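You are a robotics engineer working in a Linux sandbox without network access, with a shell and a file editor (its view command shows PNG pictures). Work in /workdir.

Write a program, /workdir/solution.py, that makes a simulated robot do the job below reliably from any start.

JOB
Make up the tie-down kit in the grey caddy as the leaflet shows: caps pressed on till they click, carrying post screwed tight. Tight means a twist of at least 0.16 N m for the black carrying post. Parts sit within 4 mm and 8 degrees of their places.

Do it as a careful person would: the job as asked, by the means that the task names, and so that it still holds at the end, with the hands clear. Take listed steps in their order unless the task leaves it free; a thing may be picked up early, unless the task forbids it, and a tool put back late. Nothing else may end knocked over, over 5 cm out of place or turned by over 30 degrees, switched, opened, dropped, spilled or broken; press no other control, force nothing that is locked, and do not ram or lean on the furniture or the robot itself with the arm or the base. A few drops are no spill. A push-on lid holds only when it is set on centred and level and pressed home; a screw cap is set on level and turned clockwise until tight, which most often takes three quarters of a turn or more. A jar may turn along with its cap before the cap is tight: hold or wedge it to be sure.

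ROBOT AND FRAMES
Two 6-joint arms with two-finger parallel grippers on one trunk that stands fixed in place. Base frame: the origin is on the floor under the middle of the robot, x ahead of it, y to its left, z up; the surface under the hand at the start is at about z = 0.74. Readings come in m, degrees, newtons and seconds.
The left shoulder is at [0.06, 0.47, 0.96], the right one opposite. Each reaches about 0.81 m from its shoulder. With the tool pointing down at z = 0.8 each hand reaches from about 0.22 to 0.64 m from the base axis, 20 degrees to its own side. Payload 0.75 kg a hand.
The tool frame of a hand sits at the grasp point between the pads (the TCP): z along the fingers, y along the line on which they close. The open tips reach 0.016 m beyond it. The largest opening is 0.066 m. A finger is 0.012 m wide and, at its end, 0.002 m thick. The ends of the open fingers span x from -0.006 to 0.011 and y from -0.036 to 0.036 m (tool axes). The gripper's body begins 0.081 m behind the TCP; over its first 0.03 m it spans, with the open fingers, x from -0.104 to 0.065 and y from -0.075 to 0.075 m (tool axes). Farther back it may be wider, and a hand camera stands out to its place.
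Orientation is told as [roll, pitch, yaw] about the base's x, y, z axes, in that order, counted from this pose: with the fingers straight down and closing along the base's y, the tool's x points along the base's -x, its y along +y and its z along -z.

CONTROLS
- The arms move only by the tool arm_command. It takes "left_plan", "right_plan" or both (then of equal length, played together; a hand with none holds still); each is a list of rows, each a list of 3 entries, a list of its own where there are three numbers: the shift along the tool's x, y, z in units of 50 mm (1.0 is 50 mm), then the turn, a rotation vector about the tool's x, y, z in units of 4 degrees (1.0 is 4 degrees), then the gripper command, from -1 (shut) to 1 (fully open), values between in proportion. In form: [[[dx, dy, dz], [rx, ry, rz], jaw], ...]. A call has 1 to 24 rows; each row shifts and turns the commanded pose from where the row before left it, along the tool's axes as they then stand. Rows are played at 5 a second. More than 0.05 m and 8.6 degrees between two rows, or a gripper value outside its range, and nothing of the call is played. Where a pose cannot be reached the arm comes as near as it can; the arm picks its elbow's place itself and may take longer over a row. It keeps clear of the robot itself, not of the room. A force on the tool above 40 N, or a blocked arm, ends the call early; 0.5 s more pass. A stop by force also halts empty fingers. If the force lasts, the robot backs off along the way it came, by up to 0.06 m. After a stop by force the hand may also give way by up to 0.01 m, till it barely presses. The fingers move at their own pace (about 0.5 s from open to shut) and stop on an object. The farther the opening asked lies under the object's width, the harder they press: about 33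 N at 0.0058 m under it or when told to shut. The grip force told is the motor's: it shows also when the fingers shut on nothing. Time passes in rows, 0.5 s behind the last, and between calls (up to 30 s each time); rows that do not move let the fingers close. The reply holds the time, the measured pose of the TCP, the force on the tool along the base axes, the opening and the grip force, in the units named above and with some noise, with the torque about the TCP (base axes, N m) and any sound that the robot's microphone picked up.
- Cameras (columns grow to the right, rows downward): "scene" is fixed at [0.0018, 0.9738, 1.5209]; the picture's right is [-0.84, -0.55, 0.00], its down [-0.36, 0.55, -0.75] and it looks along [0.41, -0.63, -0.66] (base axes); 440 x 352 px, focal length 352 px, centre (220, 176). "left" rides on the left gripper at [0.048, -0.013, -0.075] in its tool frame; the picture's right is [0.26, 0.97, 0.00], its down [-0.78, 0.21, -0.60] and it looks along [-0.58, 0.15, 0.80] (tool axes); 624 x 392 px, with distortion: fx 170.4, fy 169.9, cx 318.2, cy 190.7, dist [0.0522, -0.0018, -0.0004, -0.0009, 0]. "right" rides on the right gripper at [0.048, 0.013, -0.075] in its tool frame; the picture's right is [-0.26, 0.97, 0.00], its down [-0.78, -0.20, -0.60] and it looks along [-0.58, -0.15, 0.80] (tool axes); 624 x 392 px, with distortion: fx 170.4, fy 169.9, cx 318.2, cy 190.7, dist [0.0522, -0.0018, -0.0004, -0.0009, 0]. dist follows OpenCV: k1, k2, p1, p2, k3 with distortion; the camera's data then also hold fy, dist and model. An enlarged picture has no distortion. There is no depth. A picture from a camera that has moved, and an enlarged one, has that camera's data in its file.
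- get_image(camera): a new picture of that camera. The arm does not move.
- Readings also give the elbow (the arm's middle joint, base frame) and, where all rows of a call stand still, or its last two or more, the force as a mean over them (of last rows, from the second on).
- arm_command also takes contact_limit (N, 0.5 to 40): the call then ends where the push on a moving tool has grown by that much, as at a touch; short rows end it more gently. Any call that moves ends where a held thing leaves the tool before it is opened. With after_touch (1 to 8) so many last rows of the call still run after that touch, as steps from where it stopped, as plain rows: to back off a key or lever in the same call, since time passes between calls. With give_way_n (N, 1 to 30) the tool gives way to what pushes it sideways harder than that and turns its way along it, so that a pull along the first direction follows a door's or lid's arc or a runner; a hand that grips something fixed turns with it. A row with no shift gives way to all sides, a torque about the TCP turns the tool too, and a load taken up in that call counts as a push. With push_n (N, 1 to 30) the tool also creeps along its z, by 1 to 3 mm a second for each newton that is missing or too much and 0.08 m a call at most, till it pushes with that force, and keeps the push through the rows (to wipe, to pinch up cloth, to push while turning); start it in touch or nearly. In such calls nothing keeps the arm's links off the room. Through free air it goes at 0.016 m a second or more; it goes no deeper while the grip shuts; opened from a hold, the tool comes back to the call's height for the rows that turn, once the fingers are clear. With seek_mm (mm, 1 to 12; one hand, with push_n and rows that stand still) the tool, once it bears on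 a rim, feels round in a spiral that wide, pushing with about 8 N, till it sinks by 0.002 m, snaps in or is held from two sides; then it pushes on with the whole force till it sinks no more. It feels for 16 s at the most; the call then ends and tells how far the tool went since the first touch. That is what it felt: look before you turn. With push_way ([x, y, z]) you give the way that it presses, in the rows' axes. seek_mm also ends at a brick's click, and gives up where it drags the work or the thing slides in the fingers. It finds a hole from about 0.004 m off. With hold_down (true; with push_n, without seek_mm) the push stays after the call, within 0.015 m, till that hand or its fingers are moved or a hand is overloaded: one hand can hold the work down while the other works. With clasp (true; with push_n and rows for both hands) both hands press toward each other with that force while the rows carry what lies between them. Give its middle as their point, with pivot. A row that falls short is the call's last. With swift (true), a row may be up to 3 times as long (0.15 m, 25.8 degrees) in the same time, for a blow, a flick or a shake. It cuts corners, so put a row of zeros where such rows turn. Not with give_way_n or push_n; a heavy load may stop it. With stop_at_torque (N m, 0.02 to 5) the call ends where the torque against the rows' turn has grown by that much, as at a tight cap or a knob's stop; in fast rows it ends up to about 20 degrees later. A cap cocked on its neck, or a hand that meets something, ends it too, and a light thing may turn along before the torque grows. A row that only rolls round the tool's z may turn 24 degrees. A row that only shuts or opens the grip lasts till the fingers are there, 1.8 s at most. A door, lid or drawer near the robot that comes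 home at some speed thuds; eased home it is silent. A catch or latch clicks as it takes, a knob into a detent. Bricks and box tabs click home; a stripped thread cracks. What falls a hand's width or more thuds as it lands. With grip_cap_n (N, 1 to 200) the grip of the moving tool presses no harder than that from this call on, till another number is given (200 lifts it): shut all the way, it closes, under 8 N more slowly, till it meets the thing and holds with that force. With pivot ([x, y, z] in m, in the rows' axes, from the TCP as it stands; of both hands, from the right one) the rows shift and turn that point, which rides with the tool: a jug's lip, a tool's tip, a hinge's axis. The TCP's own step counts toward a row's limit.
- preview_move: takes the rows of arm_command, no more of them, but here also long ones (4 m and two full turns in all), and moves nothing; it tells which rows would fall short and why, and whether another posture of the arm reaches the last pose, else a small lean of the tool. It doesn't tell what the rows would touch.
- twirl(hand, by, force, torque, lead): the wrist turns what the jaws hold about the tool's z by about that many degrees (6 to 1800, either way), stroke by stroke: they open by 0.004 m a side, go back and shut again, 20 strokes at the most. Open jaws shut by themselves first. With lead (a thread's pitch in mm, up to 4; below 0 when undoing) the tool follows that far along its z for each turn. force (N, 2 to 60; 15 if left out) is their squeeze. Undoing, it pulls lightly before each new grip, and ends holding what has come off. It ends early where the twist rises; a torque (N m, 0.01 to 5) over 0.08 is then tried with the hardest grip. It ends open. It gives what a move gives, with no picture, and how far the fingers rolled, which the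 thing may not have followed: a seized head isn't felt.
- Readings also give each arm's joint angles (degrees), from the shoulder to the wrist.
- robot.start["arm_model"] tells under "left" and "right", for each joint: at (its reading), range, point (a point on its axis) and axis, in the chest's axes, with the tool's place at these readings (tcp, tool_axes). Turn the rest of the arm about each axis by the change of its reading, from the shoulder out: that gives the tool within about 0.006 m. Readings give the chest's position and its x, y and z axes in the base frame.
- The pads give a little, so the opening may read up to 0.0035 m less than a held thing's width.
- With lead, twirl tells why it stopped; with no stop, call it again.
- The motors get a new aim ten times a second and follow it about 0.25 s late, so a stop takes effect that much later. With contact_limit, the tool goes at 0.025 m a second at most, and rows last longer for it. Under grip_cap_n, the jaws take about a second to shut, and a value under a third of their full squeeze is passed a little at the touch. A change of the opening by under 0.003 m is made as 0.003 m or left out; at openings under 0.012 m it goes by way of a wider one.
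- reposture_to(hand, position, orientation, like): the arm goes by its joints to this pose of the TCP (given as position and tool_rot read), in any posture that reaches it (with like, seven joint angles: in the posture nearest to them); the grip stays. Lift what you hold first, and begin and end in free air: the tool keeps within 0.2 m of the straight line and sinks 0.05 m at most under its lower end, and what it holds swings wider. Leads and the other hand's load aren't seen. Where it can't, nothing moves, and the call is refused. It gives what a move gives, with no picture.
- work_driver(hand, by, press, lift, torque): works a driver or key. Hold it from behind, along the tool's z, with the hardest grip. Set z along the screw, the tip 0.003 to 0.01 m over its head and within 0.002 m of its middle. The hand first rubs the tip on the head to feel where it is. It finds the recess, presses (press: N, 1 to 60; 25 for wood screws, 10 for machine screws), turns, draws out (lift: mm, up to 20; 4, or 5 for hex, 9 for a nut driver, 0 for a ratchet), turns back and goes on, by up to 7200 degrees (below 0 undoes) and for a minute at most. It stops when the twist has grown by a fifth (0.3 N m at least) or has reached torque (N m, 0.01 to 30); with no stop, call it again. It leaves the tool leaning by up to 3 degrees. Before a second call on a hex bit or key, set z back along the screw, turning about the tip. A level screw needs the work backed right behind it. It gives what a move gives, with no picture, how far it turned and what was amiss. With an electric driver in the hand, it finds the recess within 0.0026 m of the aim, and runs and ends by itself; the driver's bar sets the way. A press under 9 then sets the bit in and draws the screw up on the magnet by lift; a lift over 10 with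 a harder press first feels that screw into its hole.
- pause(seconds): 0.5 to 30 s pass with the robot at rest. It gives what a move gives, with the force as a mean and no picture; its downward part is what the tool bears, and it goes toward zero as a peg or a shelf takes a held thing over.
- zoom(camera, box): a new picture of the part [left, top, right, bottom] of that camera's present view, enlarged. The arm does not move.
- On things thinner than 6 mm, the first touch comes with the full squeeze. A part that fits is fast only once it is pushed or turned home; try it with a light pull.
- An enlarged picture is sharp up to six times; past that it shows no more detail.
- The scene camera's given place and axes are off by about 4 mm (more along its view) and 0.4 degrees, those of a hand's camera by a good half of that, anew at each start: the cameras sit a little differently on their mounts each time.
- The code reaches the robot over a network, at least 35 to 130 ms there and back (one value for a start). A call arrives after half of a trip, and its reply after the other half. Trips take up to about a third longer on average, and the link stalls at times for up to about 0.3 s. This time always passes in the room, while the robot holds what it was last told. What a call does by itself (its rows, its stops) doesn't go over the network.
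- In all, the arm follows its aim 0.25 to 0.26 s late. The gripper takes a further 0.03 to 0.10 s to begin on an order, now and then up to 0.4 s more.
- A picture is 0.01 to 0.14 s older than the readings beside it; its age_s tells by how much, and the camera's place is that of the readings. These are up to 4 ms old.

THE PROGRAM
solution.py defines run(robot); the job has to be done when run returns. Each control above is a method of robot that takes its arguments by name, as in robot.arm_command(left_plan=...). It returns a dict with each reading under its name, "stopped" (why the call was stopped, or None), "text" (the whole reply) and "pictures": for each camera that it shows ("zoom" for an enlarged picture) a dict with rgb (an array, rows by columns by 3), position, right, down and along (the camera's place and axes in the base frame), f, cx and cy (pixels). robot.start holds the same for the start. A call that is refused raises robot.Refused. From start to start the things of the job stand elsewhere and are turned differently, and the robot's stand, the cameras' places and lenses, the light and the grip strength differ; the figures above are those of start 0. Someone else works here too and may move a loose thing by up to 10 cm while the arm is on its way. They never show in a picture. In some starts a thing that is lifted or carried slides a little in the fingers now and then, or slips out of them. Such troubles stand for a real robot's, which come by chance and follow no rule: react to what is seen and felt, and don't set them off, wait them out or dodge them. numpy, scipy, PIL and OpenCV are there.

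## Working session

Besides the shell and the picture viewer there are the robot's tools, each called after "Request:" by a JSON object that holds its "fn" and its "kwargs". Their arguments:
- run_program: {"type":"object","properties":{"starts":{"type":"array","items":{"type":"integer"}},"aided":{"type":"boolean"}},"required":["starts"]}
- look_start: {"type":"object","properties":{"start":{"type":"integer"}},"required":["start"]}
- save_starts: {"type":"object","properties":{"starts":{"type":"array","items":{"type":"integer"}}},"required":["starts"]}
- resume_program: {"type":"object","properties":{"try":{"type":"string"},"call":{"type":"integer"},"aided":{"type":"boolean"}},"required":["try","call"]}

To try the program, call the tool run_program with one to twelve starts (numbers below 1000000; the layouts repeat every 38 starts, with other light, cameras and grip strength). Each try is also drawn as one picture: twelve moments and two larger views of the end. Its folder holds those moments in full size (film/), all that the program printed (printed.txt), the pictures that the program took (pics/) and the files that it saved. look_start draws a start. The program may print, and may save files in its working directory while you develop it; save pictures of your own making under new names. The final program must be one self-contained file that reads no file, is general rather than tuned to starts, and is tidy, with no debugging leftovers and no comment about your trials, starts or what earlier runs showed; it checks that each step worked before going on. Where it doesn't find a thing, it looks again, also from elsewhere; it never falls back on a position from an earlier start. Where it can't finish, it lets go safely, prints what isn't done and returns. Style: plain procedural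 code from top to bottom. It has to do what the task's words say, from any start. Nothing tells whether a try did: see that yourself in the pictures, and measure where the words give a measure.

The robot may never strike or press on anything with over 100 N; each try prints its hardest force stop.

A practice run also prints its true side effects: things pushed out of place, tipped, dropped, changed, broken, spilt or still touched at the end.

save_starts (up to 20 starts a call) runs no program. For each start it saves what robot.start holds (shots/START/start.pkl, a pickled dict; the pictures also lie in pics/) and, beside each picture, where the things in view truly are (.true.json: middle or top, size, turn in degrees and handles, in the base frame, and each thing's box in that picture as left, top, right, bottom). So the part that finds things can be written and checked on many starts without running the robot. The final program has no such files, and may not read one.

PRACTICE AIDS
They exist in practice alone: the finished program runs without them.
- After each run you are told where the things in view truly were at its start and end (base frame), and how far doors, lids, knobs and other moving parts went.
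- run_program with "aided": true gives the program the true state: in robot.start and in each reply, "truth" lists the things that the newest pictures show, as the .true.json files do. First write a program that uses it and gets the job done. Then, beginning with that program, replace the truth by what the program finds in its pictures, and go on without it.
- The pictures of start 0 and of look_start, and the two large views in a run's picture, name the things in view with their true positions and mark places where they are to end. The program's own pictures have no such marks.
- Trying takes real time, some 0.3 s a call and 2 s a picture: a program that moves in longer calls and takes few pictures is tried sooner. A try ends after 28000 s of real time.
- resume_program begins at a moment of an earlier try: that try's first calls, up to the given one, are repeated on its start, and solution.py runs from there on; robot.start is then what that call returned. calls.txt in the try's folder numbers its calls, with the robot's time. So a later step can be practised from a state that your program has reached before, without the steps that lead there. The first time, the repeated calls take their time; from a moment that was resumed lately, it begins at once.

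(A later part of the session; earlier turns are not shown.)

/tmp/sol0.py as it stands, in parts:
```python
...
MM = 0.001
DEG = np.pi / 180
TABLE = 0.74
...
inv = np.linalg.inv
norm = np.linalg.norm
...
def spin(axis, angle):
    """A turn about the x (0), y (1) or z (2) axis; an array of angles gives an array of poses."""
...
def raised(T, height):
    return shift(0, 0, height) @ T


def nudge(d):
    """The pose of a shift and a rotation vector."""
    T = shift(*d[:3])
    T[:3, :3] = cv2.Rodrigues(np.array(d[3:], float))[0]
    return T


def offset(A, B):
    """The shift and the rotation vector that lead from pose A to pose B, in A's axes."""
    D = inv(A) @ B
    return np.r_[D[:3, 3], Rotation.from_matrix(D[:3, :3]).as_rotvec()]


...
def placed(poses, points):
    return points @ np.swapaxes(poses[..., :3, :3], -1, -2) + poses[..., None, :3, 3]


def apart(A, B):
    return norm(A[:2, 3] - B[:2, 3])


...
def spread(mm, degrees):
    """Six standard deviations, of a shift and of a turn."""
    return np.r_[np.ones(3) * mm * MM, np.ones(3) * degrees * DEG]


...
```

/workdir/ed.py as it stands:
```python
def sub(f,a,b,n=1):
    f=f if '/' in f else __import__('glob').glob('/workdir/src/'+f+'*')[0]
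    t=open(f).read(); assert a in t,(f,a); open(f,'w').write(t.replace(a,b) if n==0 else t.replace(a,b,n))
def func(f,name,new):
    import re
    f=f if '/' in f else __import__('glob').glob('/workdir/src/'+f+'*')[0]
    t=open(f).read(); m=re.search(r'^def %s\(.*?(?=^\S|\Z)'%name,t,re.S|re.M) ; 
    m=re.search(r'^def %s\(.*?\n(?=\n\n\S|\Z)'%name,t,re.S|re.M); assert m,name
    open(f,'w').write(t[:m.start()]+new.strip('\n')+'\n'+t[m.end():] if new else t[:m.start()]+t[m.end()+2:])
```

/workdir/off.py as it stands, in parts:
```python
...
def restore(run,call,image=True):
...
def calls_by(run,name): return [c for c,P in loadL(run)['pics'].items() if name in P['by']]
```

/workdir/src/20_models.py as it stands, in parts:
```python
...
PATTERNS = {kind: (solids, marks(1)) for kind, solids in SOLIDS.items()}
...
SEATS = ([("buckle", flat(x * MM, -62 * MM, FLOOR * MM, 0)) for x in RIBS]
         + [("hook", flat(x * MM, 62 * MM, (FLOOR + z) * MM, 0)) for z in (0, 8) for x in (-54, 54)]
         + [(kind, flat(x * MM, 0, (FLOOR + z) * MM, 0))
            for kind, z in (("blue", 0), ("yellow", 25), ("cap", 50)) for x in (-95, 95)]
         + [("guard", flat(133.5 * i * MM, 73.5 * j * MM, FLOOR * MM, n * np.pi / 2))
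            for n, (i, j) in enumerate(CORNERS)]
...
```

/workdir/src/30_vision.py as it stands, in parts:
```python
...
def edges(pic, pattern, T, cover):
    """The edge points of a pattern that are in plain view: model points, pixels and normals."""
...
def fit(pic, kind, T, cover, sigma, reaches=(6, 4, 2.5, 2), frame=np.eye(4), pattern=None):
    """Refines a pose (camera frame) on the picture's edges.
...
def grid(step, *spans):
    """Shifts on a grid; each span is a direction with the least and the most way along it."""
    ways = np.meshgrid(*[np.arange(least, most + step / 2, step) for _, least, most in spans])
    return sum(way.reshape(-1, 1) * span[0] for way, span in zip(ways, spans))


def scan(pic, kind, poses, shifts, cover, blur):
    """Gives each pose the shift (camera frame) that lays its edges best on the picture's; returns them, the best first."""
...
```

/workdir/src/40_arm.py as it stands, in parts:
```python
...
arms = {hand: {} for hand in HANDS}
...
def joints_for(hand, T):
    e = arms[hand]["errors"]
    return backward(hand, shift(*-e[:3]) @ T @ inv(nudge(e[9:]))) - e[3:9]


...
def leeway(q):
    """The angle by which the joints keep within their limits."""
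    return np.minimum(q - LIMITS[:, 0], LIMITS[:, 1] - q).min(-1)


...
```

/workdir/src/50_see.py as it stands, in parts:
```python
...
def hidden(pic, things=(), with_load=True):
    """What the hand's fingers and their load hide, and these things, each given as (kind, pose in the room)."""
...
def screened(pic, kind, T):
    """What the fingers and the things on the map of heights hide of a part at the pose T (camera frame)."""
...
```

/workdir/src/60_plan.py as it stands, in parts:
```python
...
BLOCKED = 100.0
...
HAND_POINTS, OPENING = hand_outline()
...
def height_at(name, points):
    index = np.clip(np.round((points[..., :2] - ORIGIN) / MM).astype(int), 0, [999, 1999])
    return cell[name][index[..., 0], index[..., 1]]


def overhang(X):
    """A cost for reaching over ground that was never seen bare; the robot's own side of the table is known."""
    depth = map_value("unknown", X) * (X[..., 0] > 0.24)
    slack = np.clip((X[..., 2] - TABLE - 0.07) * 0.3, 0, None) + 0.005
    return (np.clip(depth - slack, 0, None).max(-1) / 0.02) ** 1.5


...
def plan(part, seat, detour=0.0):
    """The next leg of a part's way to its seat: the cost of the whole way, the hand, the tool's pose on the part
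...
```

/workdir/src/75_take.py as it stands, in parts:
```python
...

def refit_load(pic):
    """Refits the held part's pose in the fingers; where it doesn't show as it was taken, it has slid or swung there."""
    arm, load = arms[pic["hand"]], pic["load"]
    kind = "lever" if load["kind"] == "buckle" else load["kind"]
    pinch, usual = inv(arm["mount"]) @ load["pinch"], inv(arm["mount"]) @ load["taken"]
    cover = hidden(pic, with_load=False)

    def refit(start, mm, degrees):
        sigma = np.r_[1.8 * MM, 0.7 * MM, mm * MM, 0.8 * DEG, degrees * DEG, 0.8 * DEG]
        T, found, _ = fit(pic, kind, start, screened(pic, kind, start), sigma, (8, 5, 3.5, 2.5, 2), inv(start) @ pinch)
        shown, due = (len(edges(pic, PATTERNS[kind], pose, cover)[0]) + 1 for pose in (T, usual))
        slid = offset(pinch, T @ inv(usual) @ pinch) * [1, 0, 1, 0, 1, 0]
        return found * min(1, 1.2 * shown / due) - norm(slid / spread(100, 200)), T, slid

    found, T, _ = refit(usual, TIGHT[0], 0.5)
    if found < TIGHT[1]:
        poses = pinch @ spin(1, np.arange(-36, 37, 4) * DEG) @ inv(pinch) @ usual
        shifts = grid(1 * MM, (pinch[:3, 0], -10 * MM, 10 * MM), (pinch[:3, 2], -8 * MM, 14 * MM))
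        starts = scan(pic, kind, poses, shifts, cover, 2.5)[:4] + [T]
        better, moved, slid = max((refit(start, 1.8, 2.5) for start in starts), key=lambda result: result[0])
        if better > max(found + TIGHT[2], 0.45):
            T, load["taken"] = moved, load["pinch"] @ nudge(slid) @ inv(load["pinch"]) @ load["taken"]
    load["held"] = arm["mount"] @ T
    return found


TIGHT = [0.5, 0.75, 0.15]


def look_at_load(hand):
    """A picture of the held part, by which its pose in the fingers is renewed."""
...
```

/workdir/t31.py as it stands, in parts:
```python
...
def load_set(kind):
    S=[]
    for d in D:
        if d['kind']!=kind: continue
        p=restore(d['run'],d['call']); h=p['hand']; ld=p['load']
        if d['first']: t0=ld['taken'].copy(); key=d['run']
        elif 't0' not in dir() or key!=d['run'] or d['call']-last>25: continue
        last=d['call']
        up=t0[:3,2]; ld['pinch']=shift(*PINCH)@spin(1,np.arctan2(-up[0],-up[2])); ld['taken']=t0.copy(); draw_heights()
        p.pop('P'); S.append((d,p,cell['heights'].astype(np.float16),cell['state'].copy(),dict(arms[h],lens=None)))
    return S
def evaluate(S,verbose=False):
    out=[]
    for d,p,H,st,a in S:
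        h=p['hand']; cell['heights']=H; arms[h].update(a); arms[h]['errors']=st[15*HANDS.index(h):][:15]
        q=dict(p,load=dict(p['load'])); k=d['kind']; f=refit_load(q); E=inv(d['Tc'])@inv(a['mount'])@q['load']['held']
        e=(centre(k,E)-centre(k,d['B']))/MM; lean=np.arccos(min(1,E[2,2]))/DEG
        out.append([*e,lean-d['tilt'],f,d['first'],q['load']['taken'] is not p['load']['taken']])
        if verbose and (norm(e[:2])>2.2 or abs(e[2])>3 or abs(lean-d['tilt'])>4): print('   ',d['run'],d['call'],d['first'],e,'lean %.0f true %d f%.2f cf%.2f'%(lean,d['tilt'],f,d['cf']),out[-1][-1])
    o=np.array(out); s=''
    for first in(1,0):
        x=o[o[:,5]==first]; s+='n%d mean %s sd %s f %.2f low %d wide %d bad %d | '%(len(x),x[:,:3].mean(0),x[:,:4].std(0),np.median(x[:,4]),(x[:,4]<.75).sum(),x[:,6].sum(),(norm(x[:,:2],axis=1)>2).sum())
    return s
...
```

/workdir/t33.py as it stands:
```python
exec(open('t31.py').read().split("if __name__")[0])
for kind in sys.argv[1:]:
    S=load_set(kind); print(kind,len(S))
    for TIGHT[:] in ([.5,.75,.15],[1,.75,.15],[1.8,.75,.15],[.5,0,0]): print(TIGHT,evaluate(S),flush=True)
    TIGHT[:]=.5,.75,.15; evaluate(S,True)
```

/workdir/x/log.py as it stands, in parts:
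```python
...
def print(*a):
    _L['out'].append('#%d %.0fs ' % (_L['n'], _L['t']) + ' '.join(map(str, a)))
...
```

```bash
cd /workdir && pkill -f t33.py; cat /tmp/a.txt /tmp/b.txt; free -m; sed -i "s/cell\['heights'\].astype(np.float16)/cv2.imencode('.png',np.round(cell['heights']*1e4).astype(np.uint16))[1]/; s/cell\['heights'\]=H;/cell['heights']=cv2.imdecode(H,-1)*np.float32(1e-4);/; s/p.pop('P'); S.append/p.pop('P'); p.pop('smooth'); S.append/; s/q=dict(p,load=dict(p\['load'\]));/q=dict(p,load=dict(p['load']),smooth=cv2.GaussianBlur(p['rgb'].astype(np.float32),(0,0),.7));/" t31.py; (ulimit -v 3000000; timeout 500 python3 t33.py hook blue)
```

```text
hook 127
[0.5, 0.75, 0.15] n44 mean [0.2 0.2 0.9] sd [0.9 0.5 0.7 0.4] f 0.92 low 1 wide 1 bad 1 | n83 mean [0.4 0.6 0.5] sd [0.8 1.9 1.7 3.3] f 0.79 low 33 wide 28 bad 12 | 
[1, 0.75, 0.15] n44 mean [0.2 0.2 1. ] sd [0.8 0.5 0.7 0.4] f 0.91 low 1 wide 1 bad 1 | n83 mean [0.4 0.5 0.5] sd [0.8 1.8 1.6 3.5] f 0.81 low 35 wide 27 bad 11 | 
[1.8, 0.75, 0.15] n44 mean [0.2 0.3 0.9] sd [0.8 0.6 1.1 0.4] f 0.91 low 1 wide 0 bad 2 | n83 mean [0.4 0.5 0.5] sd [0.8 1.8 1.7 3.4] f 0.81 low 35 wide 27 bad 13 | 
[0.5, 0, 0] n44 mean [0.2 0.2 0.9] sd [0.9 0.5 0.7 0.4] f 0.92 low 1 wide 0 bad 1 | n83 mean [0.5 0.6 0. ] sd [1.2 2.3 3.  6.6] f 0.79 low 33 wide 0 bad 14 | 
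    021_start0 343 False [ 2.2  1.1 -0.1] lean 1 true 4 f0.82 cf0.91 False
    021_start17 288 False [ 0.  -0.  -0.1] lean 1 true 7 f0.90 cf0.87 False
    021_start17 389 False [-0.1  1.3 -0. ] lean 11 true 7 f0.46 cf0.91 True
    021_start17 458 False [ 0.6  3.  -0.3] lean 1 true 1 f0.32 cf0.92 True
    021_start17 463 False [ 1.   4.1 -2.1] lean 11 true 15 f0.54 cf0.80 False
    021_start17 466 False [ 0.4  3.9 -2.5] lean 11 true 15 f0.65 cf0.97 False
    021_start17 469 False [ 0.1  4.  -2.5] lean 6 true 11 f0.61 cf0.89 False
    021_start17 476 False [-0.2  4.4 -1.7] lean 3 true 3 f0.38 cf0.93 True
    021_start17 479 False [-0.7  4.5 -2.7] lean 1 true 3 f0.42 cf0.92 True
    021_start17 486 False [ 1.6  6.7 -5.6] lean 9 true 18 f0.46 cf0.78 False
    021_start17 574 False [-0.2  1.7 -1.8] lean 1 true 8 f0.77 cf0.88 False
    021_start17 583 False [ 0.1  2.6 -3. ] lean 1 true 8 f0.74 cf0.92 False
    021_start17 590 False [ 0.1  1.2 -0.3] lean 5 true 9 f0.52 cf0.98 True
    021_start17 600 False [ 1.   2.7 -1.4] lean 10 true 10 f0.55 cf0.96 True
    021_start21 339 True [2.4 0.7 1.3] lean 0 true 0 f0.95 cf0.61 False
    021_start21 424 False [ 2.8 -7.6  6.5] lean 22 true 12 f0.33 cf0.63 True
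    021_start21 459 False [ 5.3 -9.1  7.2] lean 18 true 0 f0.93 cf0.76 False
    021_start25 347 False [0.1 0.1 0.1] lean 2 true 7 f0.75 cf0.85 False
blue 41
[0.5, 0.75, 0.15] n20 mean [-0.1  0.1  0.8] sd [0.5 0.5 0.4 0.4] f 0.74 low 11 wide 1 bad 0 | n21 mean [-0.  -0.   0.1] sd [0.7 0.8 0.7 0.3] f 0.66 low 19 wide 3 bad 1 | 
[1, 0.75, 0.15] n20 mean [-0.1  0.1  0.8] sd [0.5 0.6 0.4 0.4] f 0.74 low 11 wide 0 bad 0 | n21 mean [-0.1 -0.1  0.1] sd [0.7 0.8 0.6 0.3] f 0.67 low 19 wide 2 bad 1 | 
guard 262
[0.5, 0.75, 0.15] n55 mean [-0.2 -0.3  0.7] sd [1.3 1.3 1.6 1.6] f 0.80 low 11 wide 4 bad 17 | n207 mean [-0.2 -0.2  0.1] sd [1.7 2.3 3.2 3.7] f 0.60 low 147 wide 52 bad 101 | 
[1, 0.75, 0.15] n55 mean [-0.2 -0.3  0.8] sd [1.3 1.4 2.1 1.7] f 0.80 low 11 wide 4 bad 16 | n207 mean [-0.2 -0.2  0.1] sd [1.8 2.4 3.3 3.7] f 0.58 low 146 wide 51 bad 101 | 
[1.8, 0.75, 0.15] n55 mean [-0.1 -0.2  1.2] sd [1.3 1.4 2.7 1.8] f 0.81 low 10 wide 3 bad 17 | n207 mean [-0.2 -0.2 -0. ] sd [1.8 2.4 3.3 3.7] f 0.59 low 149 wide 50 bad 99 | 
[0.5, 0, 0] n55 mean [-0.1 -0.2  0.7] sd [1.2 1.3 1.4 1. ] f 0.80 low 11 wide 0 bad 18 | n207 mean [-0.2 -0.1  0. ] sd [1.8 2.1 2.  6. ] f 0.60 low 147 wide 0 bad 105 | 
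    021_start0 668 False [ 1.1 -2.5  0.5] lean 2 true 2 f0.90 cf0.71 False
    021_start0 673 False [ 1.5 -2.2 -0.6] lean 3 true 3 f0.72 cf0.84 False
    021_start0 676 False [ 0.6 -2.5  0.1] lean 3 true 3 f0.82 cf0.70 False
    021_start0 686 False [ 0.7 -2.5  0. ] lean 2 true 3 f0.81 cf0.78 False
    021_start0 691 False [ 0.5 -2.5  0.2] lean 3 true 4 f0.70 cf0.77 False
    021_start0 694 False [ 0.5 -3.  -0.3] lean 3 true 4 f0.74 cf0.64 False
    021_start0 699 False [ 1.1 -2.   0.2] lean 2 true 3 f0.86 cf0.83 False
    021_start0 732 True [ 1.2 -2.3  0.2] lean 1 true 0 f0.88 cf0.72 False
    021_start0 739 False [ 1.  -2.2 -0.3] lean 3 true 2 f0.72 cf0.82 False
    021_start0 742 False [ 0.7 -2.1  0.1] lean 3 true 2 f0.74 cf0.77 False
    021_start0 789 False [ 1.9  1.4 -1.4] lean 1 true 1 f0.95 cf0.83 False
    021_start0 810 False [0.2 2.3 0.2] lean 0 true 0 f0.79 cf0.83 False
    021_start0 951 False [-0.3  2.5  1.6] lean 0 true 0 f0.84 cf0.77 False
    021_start0 1005 False [0.6 2.4 1.2] lean 0 true 0 f0.86 cf0.90 False
    021_start1 929 True [-2.  -1.9 -0.5] lean 2 true 0 f0.84 cf0.71 False
    021_start1 955 True [-0.8 -1.2  3.7] lean 1 true 0 f0.56 cf0.62 True
    021_start1 962 False [ 1.1 -2.8  9.2] lean 8 true 12 f0.53 cf0.71 True
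    021_start1 965 False [-4.4 -2.   5.9] lean 20 true 12 f0.53 cf0.68 True
    021_start1 971 False [-3.7 -4.7 -2.9] lean 14 true 3 f0.52 cf0.85 False
    021_start1 974 False [-1.7 -3.4  8.1] lean 5 true 2 f0.33 cf0.81 True
    021_start1 977 False [-1.8 -0.9 -0.9] lean 14 true 2 f0.47 cf0.98 False
    021_start1 986 False [-1.3 -2.7 -7.7] lean 33 true 29 f0.02 cf0.96 True
    021_start1 989 False [-1.1 -1.7 -7.9] lean 33 true 29 f0.03 cf1.00 True
    021_start1 992 False [-3.4 -3.5  1.2] lean 1 true 3 f0.03 cf0.92 True
    021_start1 1000 False [  0.   -3.1 -11.2] lean 21 true 9 f0.03 cf0.86 True
    021_start1 1065 True [ 1.4 -2.   0.9] lean 1 true 0 f0.77 cf1.00 False
    021_start1 1071 False [ 1.7 -1.8 -0.6] lean 1 true 1 f0.71 cf0.87 False
    021_start1 1087 True [ 0.3 -0.2  4.7] lean 2 true 0 f0.08 cf0.78 True
    021_start1 1094 False [ 0.9 -2.8  6.1] lean 6 true 0 f0.36 cf0.81 True
    021_start1 1097 False [ 2.5 -3.2  6.4] lean 8 true 0 f0.26 cf0.68 True
    021_start1 1100 False [  1.9   0.4 -10.2] lean 11 true 4 f0.36 cf0.82 True
    021_start1 1109 False [  3.    2.8 -11.2] lean 24 true 22 f0.06 cf0.77 True
    021_start1 1112 False [  2.8   3.  -12.1] lean 24 true 22 f0.10 cf0.73 True
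    021_start1 1115 False [ 0.4  6.1 -4. ] lean 2 true 5 f0.04 cf0.80 True
    021_start1 1120 False [ 2.5 -8.6  3. ] lean 5 true 6 f0.04 cf0.77 True
    021_start1 1123 False [ 2.3  2.7 -1.7] lean 28 true 5 f0.04 cf0.76 False
    021_start1 1130 False [ 1.1  6.8 -5.9] lean 2 true 5 f0.03 cf0.80 True
    021_start1 1163 True [0.8 1.4 3.8] lean 2 true 0 f0.91 cf0.80 False
    021_start1 1168 False [ 0.9 -2.6  6.4] lean 5 true 0 f0.63 cf0.81 True
    021_start1 1211 False [ 0.3  2.6 -0.1] lean 2 true 2 f0.46 cf0.89 False
    021_start1 1221 False [0.7 2.3 0.8] lean 0 true 0 f0.46 cf0.93 False
    021_start1 1231 False [ 0.9  0.8 10.7] lean 4 true 1 f0.36 cf0.88 True
    021_start1 1234 False [-1.2  2.   0.1] lean 1 true 1 f0.42 cf0.87 False
    021_start1 1243 False [ 1.8  3.5 -0.8] lean 3 true 3 f0.46 cf0.95 False
    021_start1 1289 False [-1.1 -0.2  3.8] lean 1 true 2 f0.93 cf0.78 False
    021_start1 1292 False [0.7 2.5 0.7] lean 2 true 1 f0.93 cf0.71 False
    021_start1 1295 False [-0.6  2.3 -0.2] lean 1 true 2 f0.87 cf0.81 False
    021_start1 1310 False [0.4 2.4 1.7] lean 3 true 1 f0.89 cf0.79 False
    021_start1 1313 False [-0.7  2.1  3.3] lean 3 true 0 f0.94 cf0.79 False
    021_start1 1316 False [-0.8  2.5  0.2] lean 1 true 3 f0.88 cf0.68 False
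    021_start1 1326 False [ 0.9  3.  -2.2] lean 17 true 17 f0.69 cf0.67 True
    021_start12 612 True [ 2.   1.1 -2.5] lean 0 true 0 f0.92 cf0.77 False
    021_start12 618 False [ 2.   1.2 -2. ] lean 2 true 1 f0.92 cf0.61 False
    021_start12 633 True [-1.2  1.6  1.3] lean 0 true 5 f0.88 cf0.86 False
    021_start12 640 False [ 2.5  0.6 -0.7] lean 2 true 3 f0.88 cf0.60 False
    021_start12 643 False [ 2.4  2.  -0.5] lean 2 true 3 f0.91 cf0.86 False
    021_start12 649 False [ 1.8  1.5 -0.2] lean 1 true 1 f0.86 cf0.93 False
    021_start12 666 True [-0.8 -1.8  4.9] lean 1 true 0 f0.80 cf0.90 False
    021_start12 669 False [-1.1 -1.5  4.8] lean 0 true 1 f0.87 cf0.93 False
    021_start12 674 False [-1.3  3.4  4.2] lean 7 true 1 f0.59 cf1.00 True
    021_start12 677 False [-1.1 -1.5  4.7] lean 0 true 1 f0.89 cf0.97 False
    021_start12 683 False [-1.3 -7.3  7.2] lean 3 true 0 f0.84 cf0.96 False
    021_start12 689 False [-1.8 -2.3  6.1] lean 2 true 3 f0.88 cf0.95 False
    021_start12 692 False [-1.5 -2.4  5.8] lean 1 true 3 f0.68 cf0.86 False
    021_start12 695 False [-1.1 -2.3  6.1] lean 1 true 1 f0.74 cf0.93 False
    021_start12 700 False [-1.8  2.7  3.6] lean 5 true 2 f0.33 cf0.98 True
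    021_start17 852 False [ 2.4  0.4 -0.8] lean 3 true 3 f0.98 cf0.94 False
    021_start29 626 False [ 1.5 -5.1 -3. ] lean 0 true 1 f0.88 cf0.96 False
    021_start37 753 True [-0.3 -0.6  3.7] lean 0 true 0 f0.82 cf0.72 False
    021_start37 768 False [0.6 0.9 3.1] lean 4 true 7 f0.25 cf0.61 False
    021_start37 775 False [0.6 2.2 2. ] lean 5 true 9 f0.23 cf0.75 False
    021_start37 787 False [ 0.3 -2.6  0.7] lean 5 true 10 f0.19 cf0.64 True
    021_start37 790 False [ 0.2 -0.   2. ] lean 6 true 11 f0.22 cf0.74 False
    021_start37 797 False [ 0.5 -5.1 -1.3] lean 1 true 10 f0.22 cf0.70 True
    021_start37 850 False [-0.7 -0.4  4.3] lean 13 true 11 f0.67 cf0.84 True
    021_start37 870 False [1.2 3.7 1.3] lean 12 true 12 f0.39 cf0.75 False
    021_start37 983 False [ 0.5 -2.7 -1. ] lean 4 true 4 f0.74 cf0.77 False
    021_start37 1010 False [ 1.2 -0.2 -1.8] lean 4 true 8 f0.25 cf0.66 False
    021_start37 1053 False [0.7 2.8 0.6] lean 12 true 12 f0.52 cf0.83 False
    021_start37 1069 False [0.7 0.7 0. ] lean 11 true 7 f0.67 cf0.84 False
    021_start37 1128 False [0.6 0.7 0.9] lean 12 true 7 f0.71 cf0.69 False
    021_start37 1131 False [0.3 0.7 1.3] lean 12 true 7 f0.70 cf0.87 False
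    021_start37 1134 False [ 0.3  0.5 -0.9] lean 10 true 6 f0.77 cf0.80 False
    021_start37 1143 False [0.3 0.8 1.4] lean 12 true 7 f0.87 cf0.79 False
    021_start37 1152 False [ 1.3  2.  -0.5] lean 12 true 7 f0.53 cf0.79 False
    021_start37 1155 False [-0.6  1.3  0.5] lean 12 true 7 f0.88 cf0.76 False
    021_start37 1158 False [ 0.4  0.5 -0.4] lean 10 true 5 f0.74 cf0.77 False
    021_start37 1164 False [ 0.9  1.7 -1.4] lean 11 true 6 f0.54 cf0.75 False
    021_start37 1195 True [ 0.2 -2.2  0.5] lean 0 true 0 f0.78 cf0.79 False
    021_start37 1235 False [ 0.8 -3.9  0.6] lean 1 true 6 f0.22 cf0.60 True
    021_start37 1267 True [-0.1 -2.5 -0.3] lean 0 true 1 f0.78 cf0.77 False
    021_start37 1273 False [ 0.8 -3.  -0.9] lean 2 true 3 f0.72 cf0.63 False
    021_start37 1276 False [ 0.2 -2.8 -1.9] lean 2 true 3 f0.73 cf0.77 False
    021_start37 1279 False [ 0.7 -2.7  0.5] lean 4 true 5 f0.64 cf0.68 False
    021_start37 1289 False [-0.3 -3.  -0.5] lean 6 true 7 f0.64 cf0.72 False
    021_start37 1292 False [-0.3 -2.2 -0.2] lean 4 true 6 f0.65 cf0.73 False
    021_start37 1299 False [ 0.9 -0.7 -1.6] lean 4 true 10 f0.26 cf0.67 False
    021_start37 1302 False [ 0.6 -0.9 -1.8] lean 4 true 10 f0.22 cf0.63 False
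    021_start37 1309 False [ 2.  -1.4 -1.7] lean 6 true 14 f0.21 cf0.70 False
    021_start37 1349 False [ 0.8 -3.2 -0.3] lean 3 true 2 f0.69 cf0.78 False
    021_start37 1367 True [-3.2  1.   0.9] lean 1 true 0 f0.41 cf0.65 False
    021_start37 1376 False [ 0.1  1.1 -5. ] lean 16 true 12 f0.08 cf0.77 True
    021_start37 1394 True [ 1.1  2.2 -1.3] lean 1 true 1 f0.82 cf0.91 False
    021_start37 1401 False [0.6 3.3 3.9] lean 17 true 19 f0.06 cf0.61 True
    021_start37 1435 True [-0.8  2.5  0.4] lean 1 true 0 f0.73 cf0.86 False
    021_start37 1458 True [-1.8 -1.6  2.9] lean 0 true 0 f0.83 cf0.95 False
    021_start37 1465 False [-5.8  0.7  2.9] lean 9 true 5 f0.57 cf0.94 False
    021_start37 1468 False [-2.9  0.8  2.8] lean 10 true 6 f0.78 cf0.81 False
    021_start37               total        used        free      shared  buff/cache   available
Mem:            3984         278        3800          13          59        3705
Swap:              0           0           0
hook 127
[0.5, 0.75, 0.15] n44 mean [0.2 0.2 0.9] sd [0.9 0.5 0.7 0.4] f 0.92 low 1 wide 1 bad 1 | n83 mean [0.4 0.6 0.5] sd [0.8 1.9 1.7 3.3] f 0.79 low 33 wide 28 bad 12 | 
[1, 0.75, 0.15] n44 mean [0.2 0.2 1. ] sd [0.8 0.5 0.7 0.4] f 0.91 low 1 wide 1 bad 1 | n83 mean [0.4 0.5 0.5] sd [0.8 1.8 1.6 3.5] f 0.81 low 35 wide 27 bad 11 | 
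[1.8, 0.75, 0.15] n44 mean [0.2 0.3 0.9] sd [0.8 0.6 1.1 0.4] f 0.91 low 1 wide 0 bad 2 | n83 mean [0.4 0.5 0.5] sd [0.8 1.8 1.7 3.4] f 0.81 low 35 wide 27 bad 13 | 
[0.5, 0, 0] n44 mean [0.2 0.2 0.9] sd [0.9 0.5 0.7 0.4] f 0.92 low 1 wide 0 bad 1 | n83 mean [0.5 0.6 0. ] sd [1.2 2.3 3.  6.6] f 0.79 low 33 wide 0 bad 14 | 
    021_start0 343 False [ 2.2  1.1 -0.1] lean 1 true 4 f0.82 cf0.91 False
    021_start17 288 False [ 0.  -0.  -0.1] lean 1 true 7 f0.90 cf0.87 False
    021_start17 389 False [-0.1  1.3 -0. ] lean 11 true 7 f0.46 cf0.91 True
    021_start17 458 False [ 0.6  3.  -0.3] lean 1 true 1 f0.32 cf0.92 True
    021_start17 463 False [ 1.   4.1 -2.1] lean 11 true 15 f0.54 cf0.80 False
    021_start17 466 False [ 0.4  3.9 -2.5] lean 11 true 15 f0.65 cf0.97 False
    021_start17 469 False [ 0.1  4.  -2.5] lean 6 true 11 f0.61 cf0.89 False
    021_start17 476 False [-0.2  4.4 -1.7] lean 3 true 3 f0.38 cf0.93 True
    021_start17 479 False [-0.7  4.5 -2.7] lean 1 true 3 f0.42 cf0.92 True
    021_start17 486 False [ 1.6  6.7 -5.6] lean 9 true 18 f0.46 cf0.78 False
    021_start17 574 False [-0.2  1.7 -1.8] lean 1 true 8 f0.77 cf0.88 False
    021_start17 583 False [ 0.1  2.6 -3. ] lean 1 true 8 f0.74 cf0.92 False
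    021_start17 590 False [ 0.1  1.2 -0.3] lean 5 true 9 f0.52 cf0.98 True
    021_start17 600 False [ 1.   2.7 -1.4] lean 10 true 10 f0.55 cf0.96 True
    021_start21 339 True [2.4 0.7 1.3] lean 0 true 0 f0.95 cf0.61 False
    021_start21 424 False [ 2.8 -7.6  6.5] lean 22 true 12 f0.33 cf0.63 True
    021_start21 459 False [ 5.3 -9.1  7.2] lean 18 true 0 f0.93 cf0.76 False
    021_start25 347 False [0.1 0.1 0.1] lean 2 true 7 f0.75 cf0.85 False
blue 41
[0.5, 0.75, 0.15] n20 mean [-0.1  0.1  0.8] sd [0.5 0.5 0.4 0.4] f 0.74 low 11 wide 1 bad 0 | n21 mean [-0.  -0.   0.1] sd [0.7 0.8 0.7 0.3] f 0.66 low 19 wide 3 bad 1 | 
[1, 0.75, 0.15] n20 mean [-0.1  0.1  0.8] sd [0.5 0.6 0.4 0.4] f 0.74 low 11 wide 0 bad 0 | n21 mean [-0.1 -0.1  0.1] sd [0.7 0.8 0.6 0.3] f 0.67 low 19 wide 2 bad 1 | 
[1.8, 0.75, 0.15] n20 mean [-0.1  0.1  0.8] sd [0.5 0.6 0.4 0.4] f 0.74 low 11 wide 0 bad 0 | n21 mean [-0.1 -0.1  0.1] sd [0.7 0.8 0.6 0.3] f 0.67 low 19 wide 2 bad 1 | 
[0.5, 0, 0] n20 mean [-0.   0.2  0.7] sd [0.7 0.7 0.5 0.4] f 0.74 low 11 wide 0 bad 1 | n21 mean [0.2 0.3 0.4] sd [1.1 1.3 2.1 0.3] f 0.66 low 19 wide 0 bad 3 | 
    023_start13 443 False [-1.8 -1.3 -0.9] lean 0 true 0 f0.72 cf1.00 True
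```

```bash
cd /workdir && python3 - <<'E'
from ed import *
func('75','refit_load','''
def refit_load(pic):
    """Refits the held part's pose in the fingers; where it doesn't show as it was taken, it has slid or swung there."""
    arm, load = arms[pic["hand"]], pic["load"]
    kind = "lever" if load["kind"] == "buckle" else load["kind"]
    pinch, usual = inv(arm["mount"]) @ load["pinch"], inv(arm["mount"]) @ load["taken"]
    cover = hidden(pic, with_load=False)

    def refit(start, mm, degrees):
        sigma = np.r_[1.8 * MM, 0.7 * MM, mm * MM, 0.8 * DEG, degrees * DEG, 0.8 * DEG]
        T, found, _ = fit(pic, kind, start, screened(pic, kind, start), sigma, (8, 5, 3.5, 2.5, 2), inv(start) @ pinch)
        shown, due = (len(edges(pic, PATTERNS[kind], pose, cover)[0]) + 1 for pose in (T, usual))
        slid = offset(pinch, T @ inv(usual) @ pinch) * [1, 0, 1, 0, 1, 0]
        return found * min(1, 1.2 * shown / due) - norm(slid / spread(100, 200)), T, slid

    found, T, _ = refit(usual, 0.5, 0.5)
    if found < 0.75:
        poses = pinch @ spin(1, np.arange(-36, 37, 4) * DEG) @ inv(pinch) @ usual
        shifts = grid(1 * MM, (pinch[:3, 0], -10 * MM, 10 * MM), (pinch[:3, 2], -8 * MM, 14 * MM))
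        starts = scan(pic, kind, poses, shifts, cover, 2.5)[:4] + [T]
        better, moved, slid = max((refit(start, 1.8, 2.5) for start in starts), key=lambda result: result[0])
        if better > max(found + 0.15, 0.45):
            T, load["taken"] = moved, load["pinch"] @ nudge(slid) @ inv(load["pinch"]) @ load["taken"]
    load["held"] = arm["mount"] @ T
    return found
''')
sub('75','TIGHT = [0.5, 0.75, 0.15]\n\n\n','')
func('60','costs','''
def nearness(X):
    """A cost for a hand whose outline X comes near things; BLOCKED where it would touch them."""
    body = HAND_POINTS[:, 2] < -0.05
    over = X[..., 2] - TABLE - body * 0.006
    return (BLOCKED * (over < height_at("heights", X) - 0.0005).any(-1)
            + np.minimum((over < height_at("near", X) - 0.003).sum(-1) * 0.2, 1.5)
            + 0.5 * (over < height_at("around", X) + 0.005)[:, body].any(-1) + overhang(X))


def costs(hand, poses, gap):
    """How awkward it is to have the tool in each of these poses, with the fingers so far apart."""
    ok = (np.abs(poses[..., 2, 1]) < 0.12) & (poses[..., 2, 2] < -0.25)
    q = joints_for(hand, poses[ok])
    room = np.minimum(leeway(q), leeway(joints_for(hand, raised(poses[ok], 0.04))))
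    ok[ok] = room > 0
    q, room, poses, gaps = q[room > 0], room[room > 0], poses[ok], np.broadcast_to(gap, ok.shape)[ok]
    near = [nearness(placed(poses[n:n + 300], HAND_POINTS + OPENING * gaps[n:n + 300, None, None]))
            for n in range(0, len(poses) + 1, 300)]
    result = np.full(ok.shape, BLOCKED)
    result[ok] = (np.concatenate(near) + (np.arccos(np.clip(-poses[:, 2, 2], -1, 1)) / (35 * DEG)) ** 2
                  + np.clip(1 - room / (20 * DEG), 0, 1) ** 2 * 1.5 + 0.05 * q[:, 5] ** 2)
    return result
''')
E
cat > t34.py <<'E'
exec(open('off.py').read()); import resource
run='023_start5'; c=calls_by(run,'inspect')[0]; p=restore(run,c)
print('rss',resource.getrusage(0).ru_maxrss//1000)
for kind in ('buckle','hook','blue','guard','post'):
    seat=[s for k,s in SEATS if k==kind][0]; t=time.time()
    r=[plan(part,seat)[:2] for part in loose if part['kind']==kind]
    print(kind,r,'%.1fs'%(time.time()-t),'rss',resource.getrusage(0).ru_maxrss//1000)
E
timeout 300 python3 t34.py
```

```text
rss 104
buckle [(np.float64(3.2223951731421376), 'right'), (np.float64(0.16902720105820254), 'left'), (np.float64(0.1628427116835564), 'left'), (np.float64(2.982644185354789), 'right')] 1.4s rss 158
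hook [(np.float64(3.6898280849561456), 'right'), (np.float64(3.7621367764699505), 'right'), (np.float64(5.870594388851285), 'right'), (np.float64(3.9342656166122016), 'right')] 3.8s rss 165
blue [(np.float64(0.0003694507390354614), 'left'), (np.float64(4.449980299959272), 'left')] 0.2s rss 165
guard [(np.float64(8.57647354606193), 'left'), (np.float64(3.229054654243722), 'left'), (np.float64(3.2323606524549504), 'left'), (np.float64(3.216216049857582), 'left')] 2.3s rss 165
post [(np.float64(7.688018368424788), 'right')] 0.4s rss 206
```

```bash
cd /workdir && cat lg.py | head -30; python3 lg.py 023_start5 135 200 | cut -c1-170 | head -50; grep -h -E "^#[0-9]+ [0-9]+s (buckle|hook|blue|yellow|guard|cap|post): " -A1 runs/02[13]*/out.txt | grep -B1 "let go" | grep -v '^--' | paste - - | awk '{k=$3; a=$7; if (a>4.5) print}' | cut -c1-190 | head -40
```

```text
# lg.py run [from [to]] [-p]: compact log
import sys,re
a=[x for x in sys.argv[1:] if x[0]!='-']; lo=int(a[1]) if len(a)>1 else 0; hi=int(a[2]) if len(a)>2 else 99999
out=[]; n=0
for l in open(f'/workdir/runs/{a[0]}/out.txt'):
    m=re.match(r'#(\d+) (\d+)s (.*)',l)
    if not m: out.append(l.rstrip()[:150]); continue
    n=int(m[1]); s=m[3].strip()
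    if not lo<=n<=hi or re.match(r'(left|right) \[|dropped|held moved|! \{.heard.: .(snap|thud)',s) and '-h' not in sys.argv: continue
    if s.startswith('survey'): s=s[:30] if '-s' not in sys.argv else s
    if s.startswith('plan') and '-p' not in sys.argv and ('STRAY' not in s or '-q' in sys.argv): continue
    m2=re.match(r'stray\? \w+ (\S+)',s)
    if m2 and float(m2[1])<.45: continue
    m2=re.match(r'let go: found (\S+)',s)
    if m2 and float(m2[1])<.3: continue
    for x,y in ((' mm aside,','a'),(' mm above,','z'),(r' degrees.*','d'),('; the commanded pose.*',''),(r'\(the readings.*',''),('arm_command ',''),(' stop None',''),(r'(\d\d)\.\d?',r'\1'),(r'\[ +','['),(' +',' '),('let go: found','ok?'),(r"^the ",''),(r'\(\[0\.','(['),(r', 0\.',' '),(r'(\d)\.0,',r'\1,')):
        s=re.sub(x,y,s)
    out.append(f'{n} {s}'[:400 if '-s' in sys.argv else 110])
print(' | '.join(out))
147 buckle: 3.1a 8.4z 1.2d | 151 ok? 0.62 2.7a 7.0z 4.9d | 151 buckle doesn't sit on its seat | 172 ok? 0.36 2.7a 0.4z 3.8d | 198 buckle isn't where it was |   File "solu
#533 945s cap: 0.9 mm aside, 5.7 mm above, 0.6 degrees off its seat	#537 950s    let go: found 0.84 1.0 mm aside, 2.3 mm above, 0.6 degrees
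#288 480s hook: 1.1 mm aside, 4.6 mm above, 1.1 degrees off its seat	#292 486s    let go: found 0.93 0.9 mm aside, 0.8 mm above, 1.8 degrees
#147 211s buckle: 3.1 mm aside, 8.4 mm above, 1.2 degrees off its seat	#151 216s    let go: found 0.62 2.7 mm aside, 7.0 mm above, 4.9 degrees
#224 354s buckle: 0.7 mm aside, 4.9 mm above, 3.7 degrees off its seat	#228 359s    let go: found 0.83 1.7 mm aside, -1.7 mm above, 2.1 degrees
#261 481s buckle: 0.5 mm aside, 6.0 mm above, 1.1 degrees off its seat	#265 486s    let go: found 0.79 2.8 mm aside, -0.8 mm above, 0.6 degrees
```

```bash
cd /workdir && awk -F'[# ]' '$2>=147 && $2<=200' runs/023_start5/out.txt | cut -c1-200 | head -20; R=110 RAW=1 timeout 120 python3 cr.py 023_start5:147 023_start5:151 023_start5:172; cat cr.py | head -20
```

```text
#147 211s    held moved [-1.4  0.2  2.1  0.3  1.3  0. ] [0.74, 0.8, 0.8, 0.81, 0.78, 0.83]
#147 211s buckle: 3.1 mm aside, 8.4 mm above, 1.2 degrees off its seat
#151 216s    let go: found 0.62 2.7 mm aside, 7.0 mm above, 4.9 degrees
#151 216s the buckle doesn't sit on its seat
#172 242s    let go: found 0.36 2.7 mm aside, 0.4 mm above, 3.8 degrees
#172 242s   stray? buckle 0.31 [463.9 242.1 755. ] lean 1 in [([0.461, 0.229, 0.762], -92.0, 20)]
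#172 242s   stray? buckle 0.26 [436.2 317.5 787.6] lean 90 in []
#172 242s   stray? buckle 0.30 [434.1  71.9 765. ] lean 90 in []
#172 242s   stray? buckle 0.14 [469.1  70.4 778.4] lean 45 in []
#172 242s   stray? buckle 0.29 [644.5  25.2 763. ] lean 45 out []
#172 242s   plan buckle [ 321.4 -182.7  747. ]  cost 2.8 right w34 tilt 1 stop [296. -28.]
#178 282s   plan buckle [ 320.7 -181.4  747. ]  cost 2.7 right w34 tilt 1 stop [324.  20.]
#192 305s   plan buckle [324.  20. 747.]  cost 0.0 left w34 tilt 1 stop None
#198 318s the buckle isn't where it was
# cr.py run:call ... : crops round the point looked at
exec(open('off.py').read())
ims=[]; R=int(os.environ.get('R',120))
for a in sys.argv[1:]:
    run,c=a.split(':'); p=restore(run,int(c)); P=p['P']; us=[]
    X=P['point'] if P['point'] is not None else P['last'][:3,3]
    u=np.clip(pixels(p,apply(inv(camera(p)),np.array(X))).astype(int),[R,R],[624-R,388-R])
    for k in dict.fromkeys(f['kind'] for f in loadL(run)['fits'] if f['call']==p['call']):
        us.append(max([f for f in loadL(run)['fits'] if f['call']==p['call'] and f['kind']==k],key=lambda f:f['found'])['u'][::2])
    if P['part'] and not us: us=[edges(p,(SOLIDS[P['part']['kind']],marks(1)),inv(camera(p))@P['part']['pose'],blank(p))[1][::2]]
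    im=draw(p,[] if os.environ.get('RAW') else us)[u[1]-R:u[1]+R,u[0]-R:u[0]+R].copy(); cv2.putText(im,f"{run[9:]}:{p['call']} {P['by'][-1][:8]}",(3,14),0,.45,(0,255,255),1); ims.append(im)
tile(ims,1500//(2*R))
```

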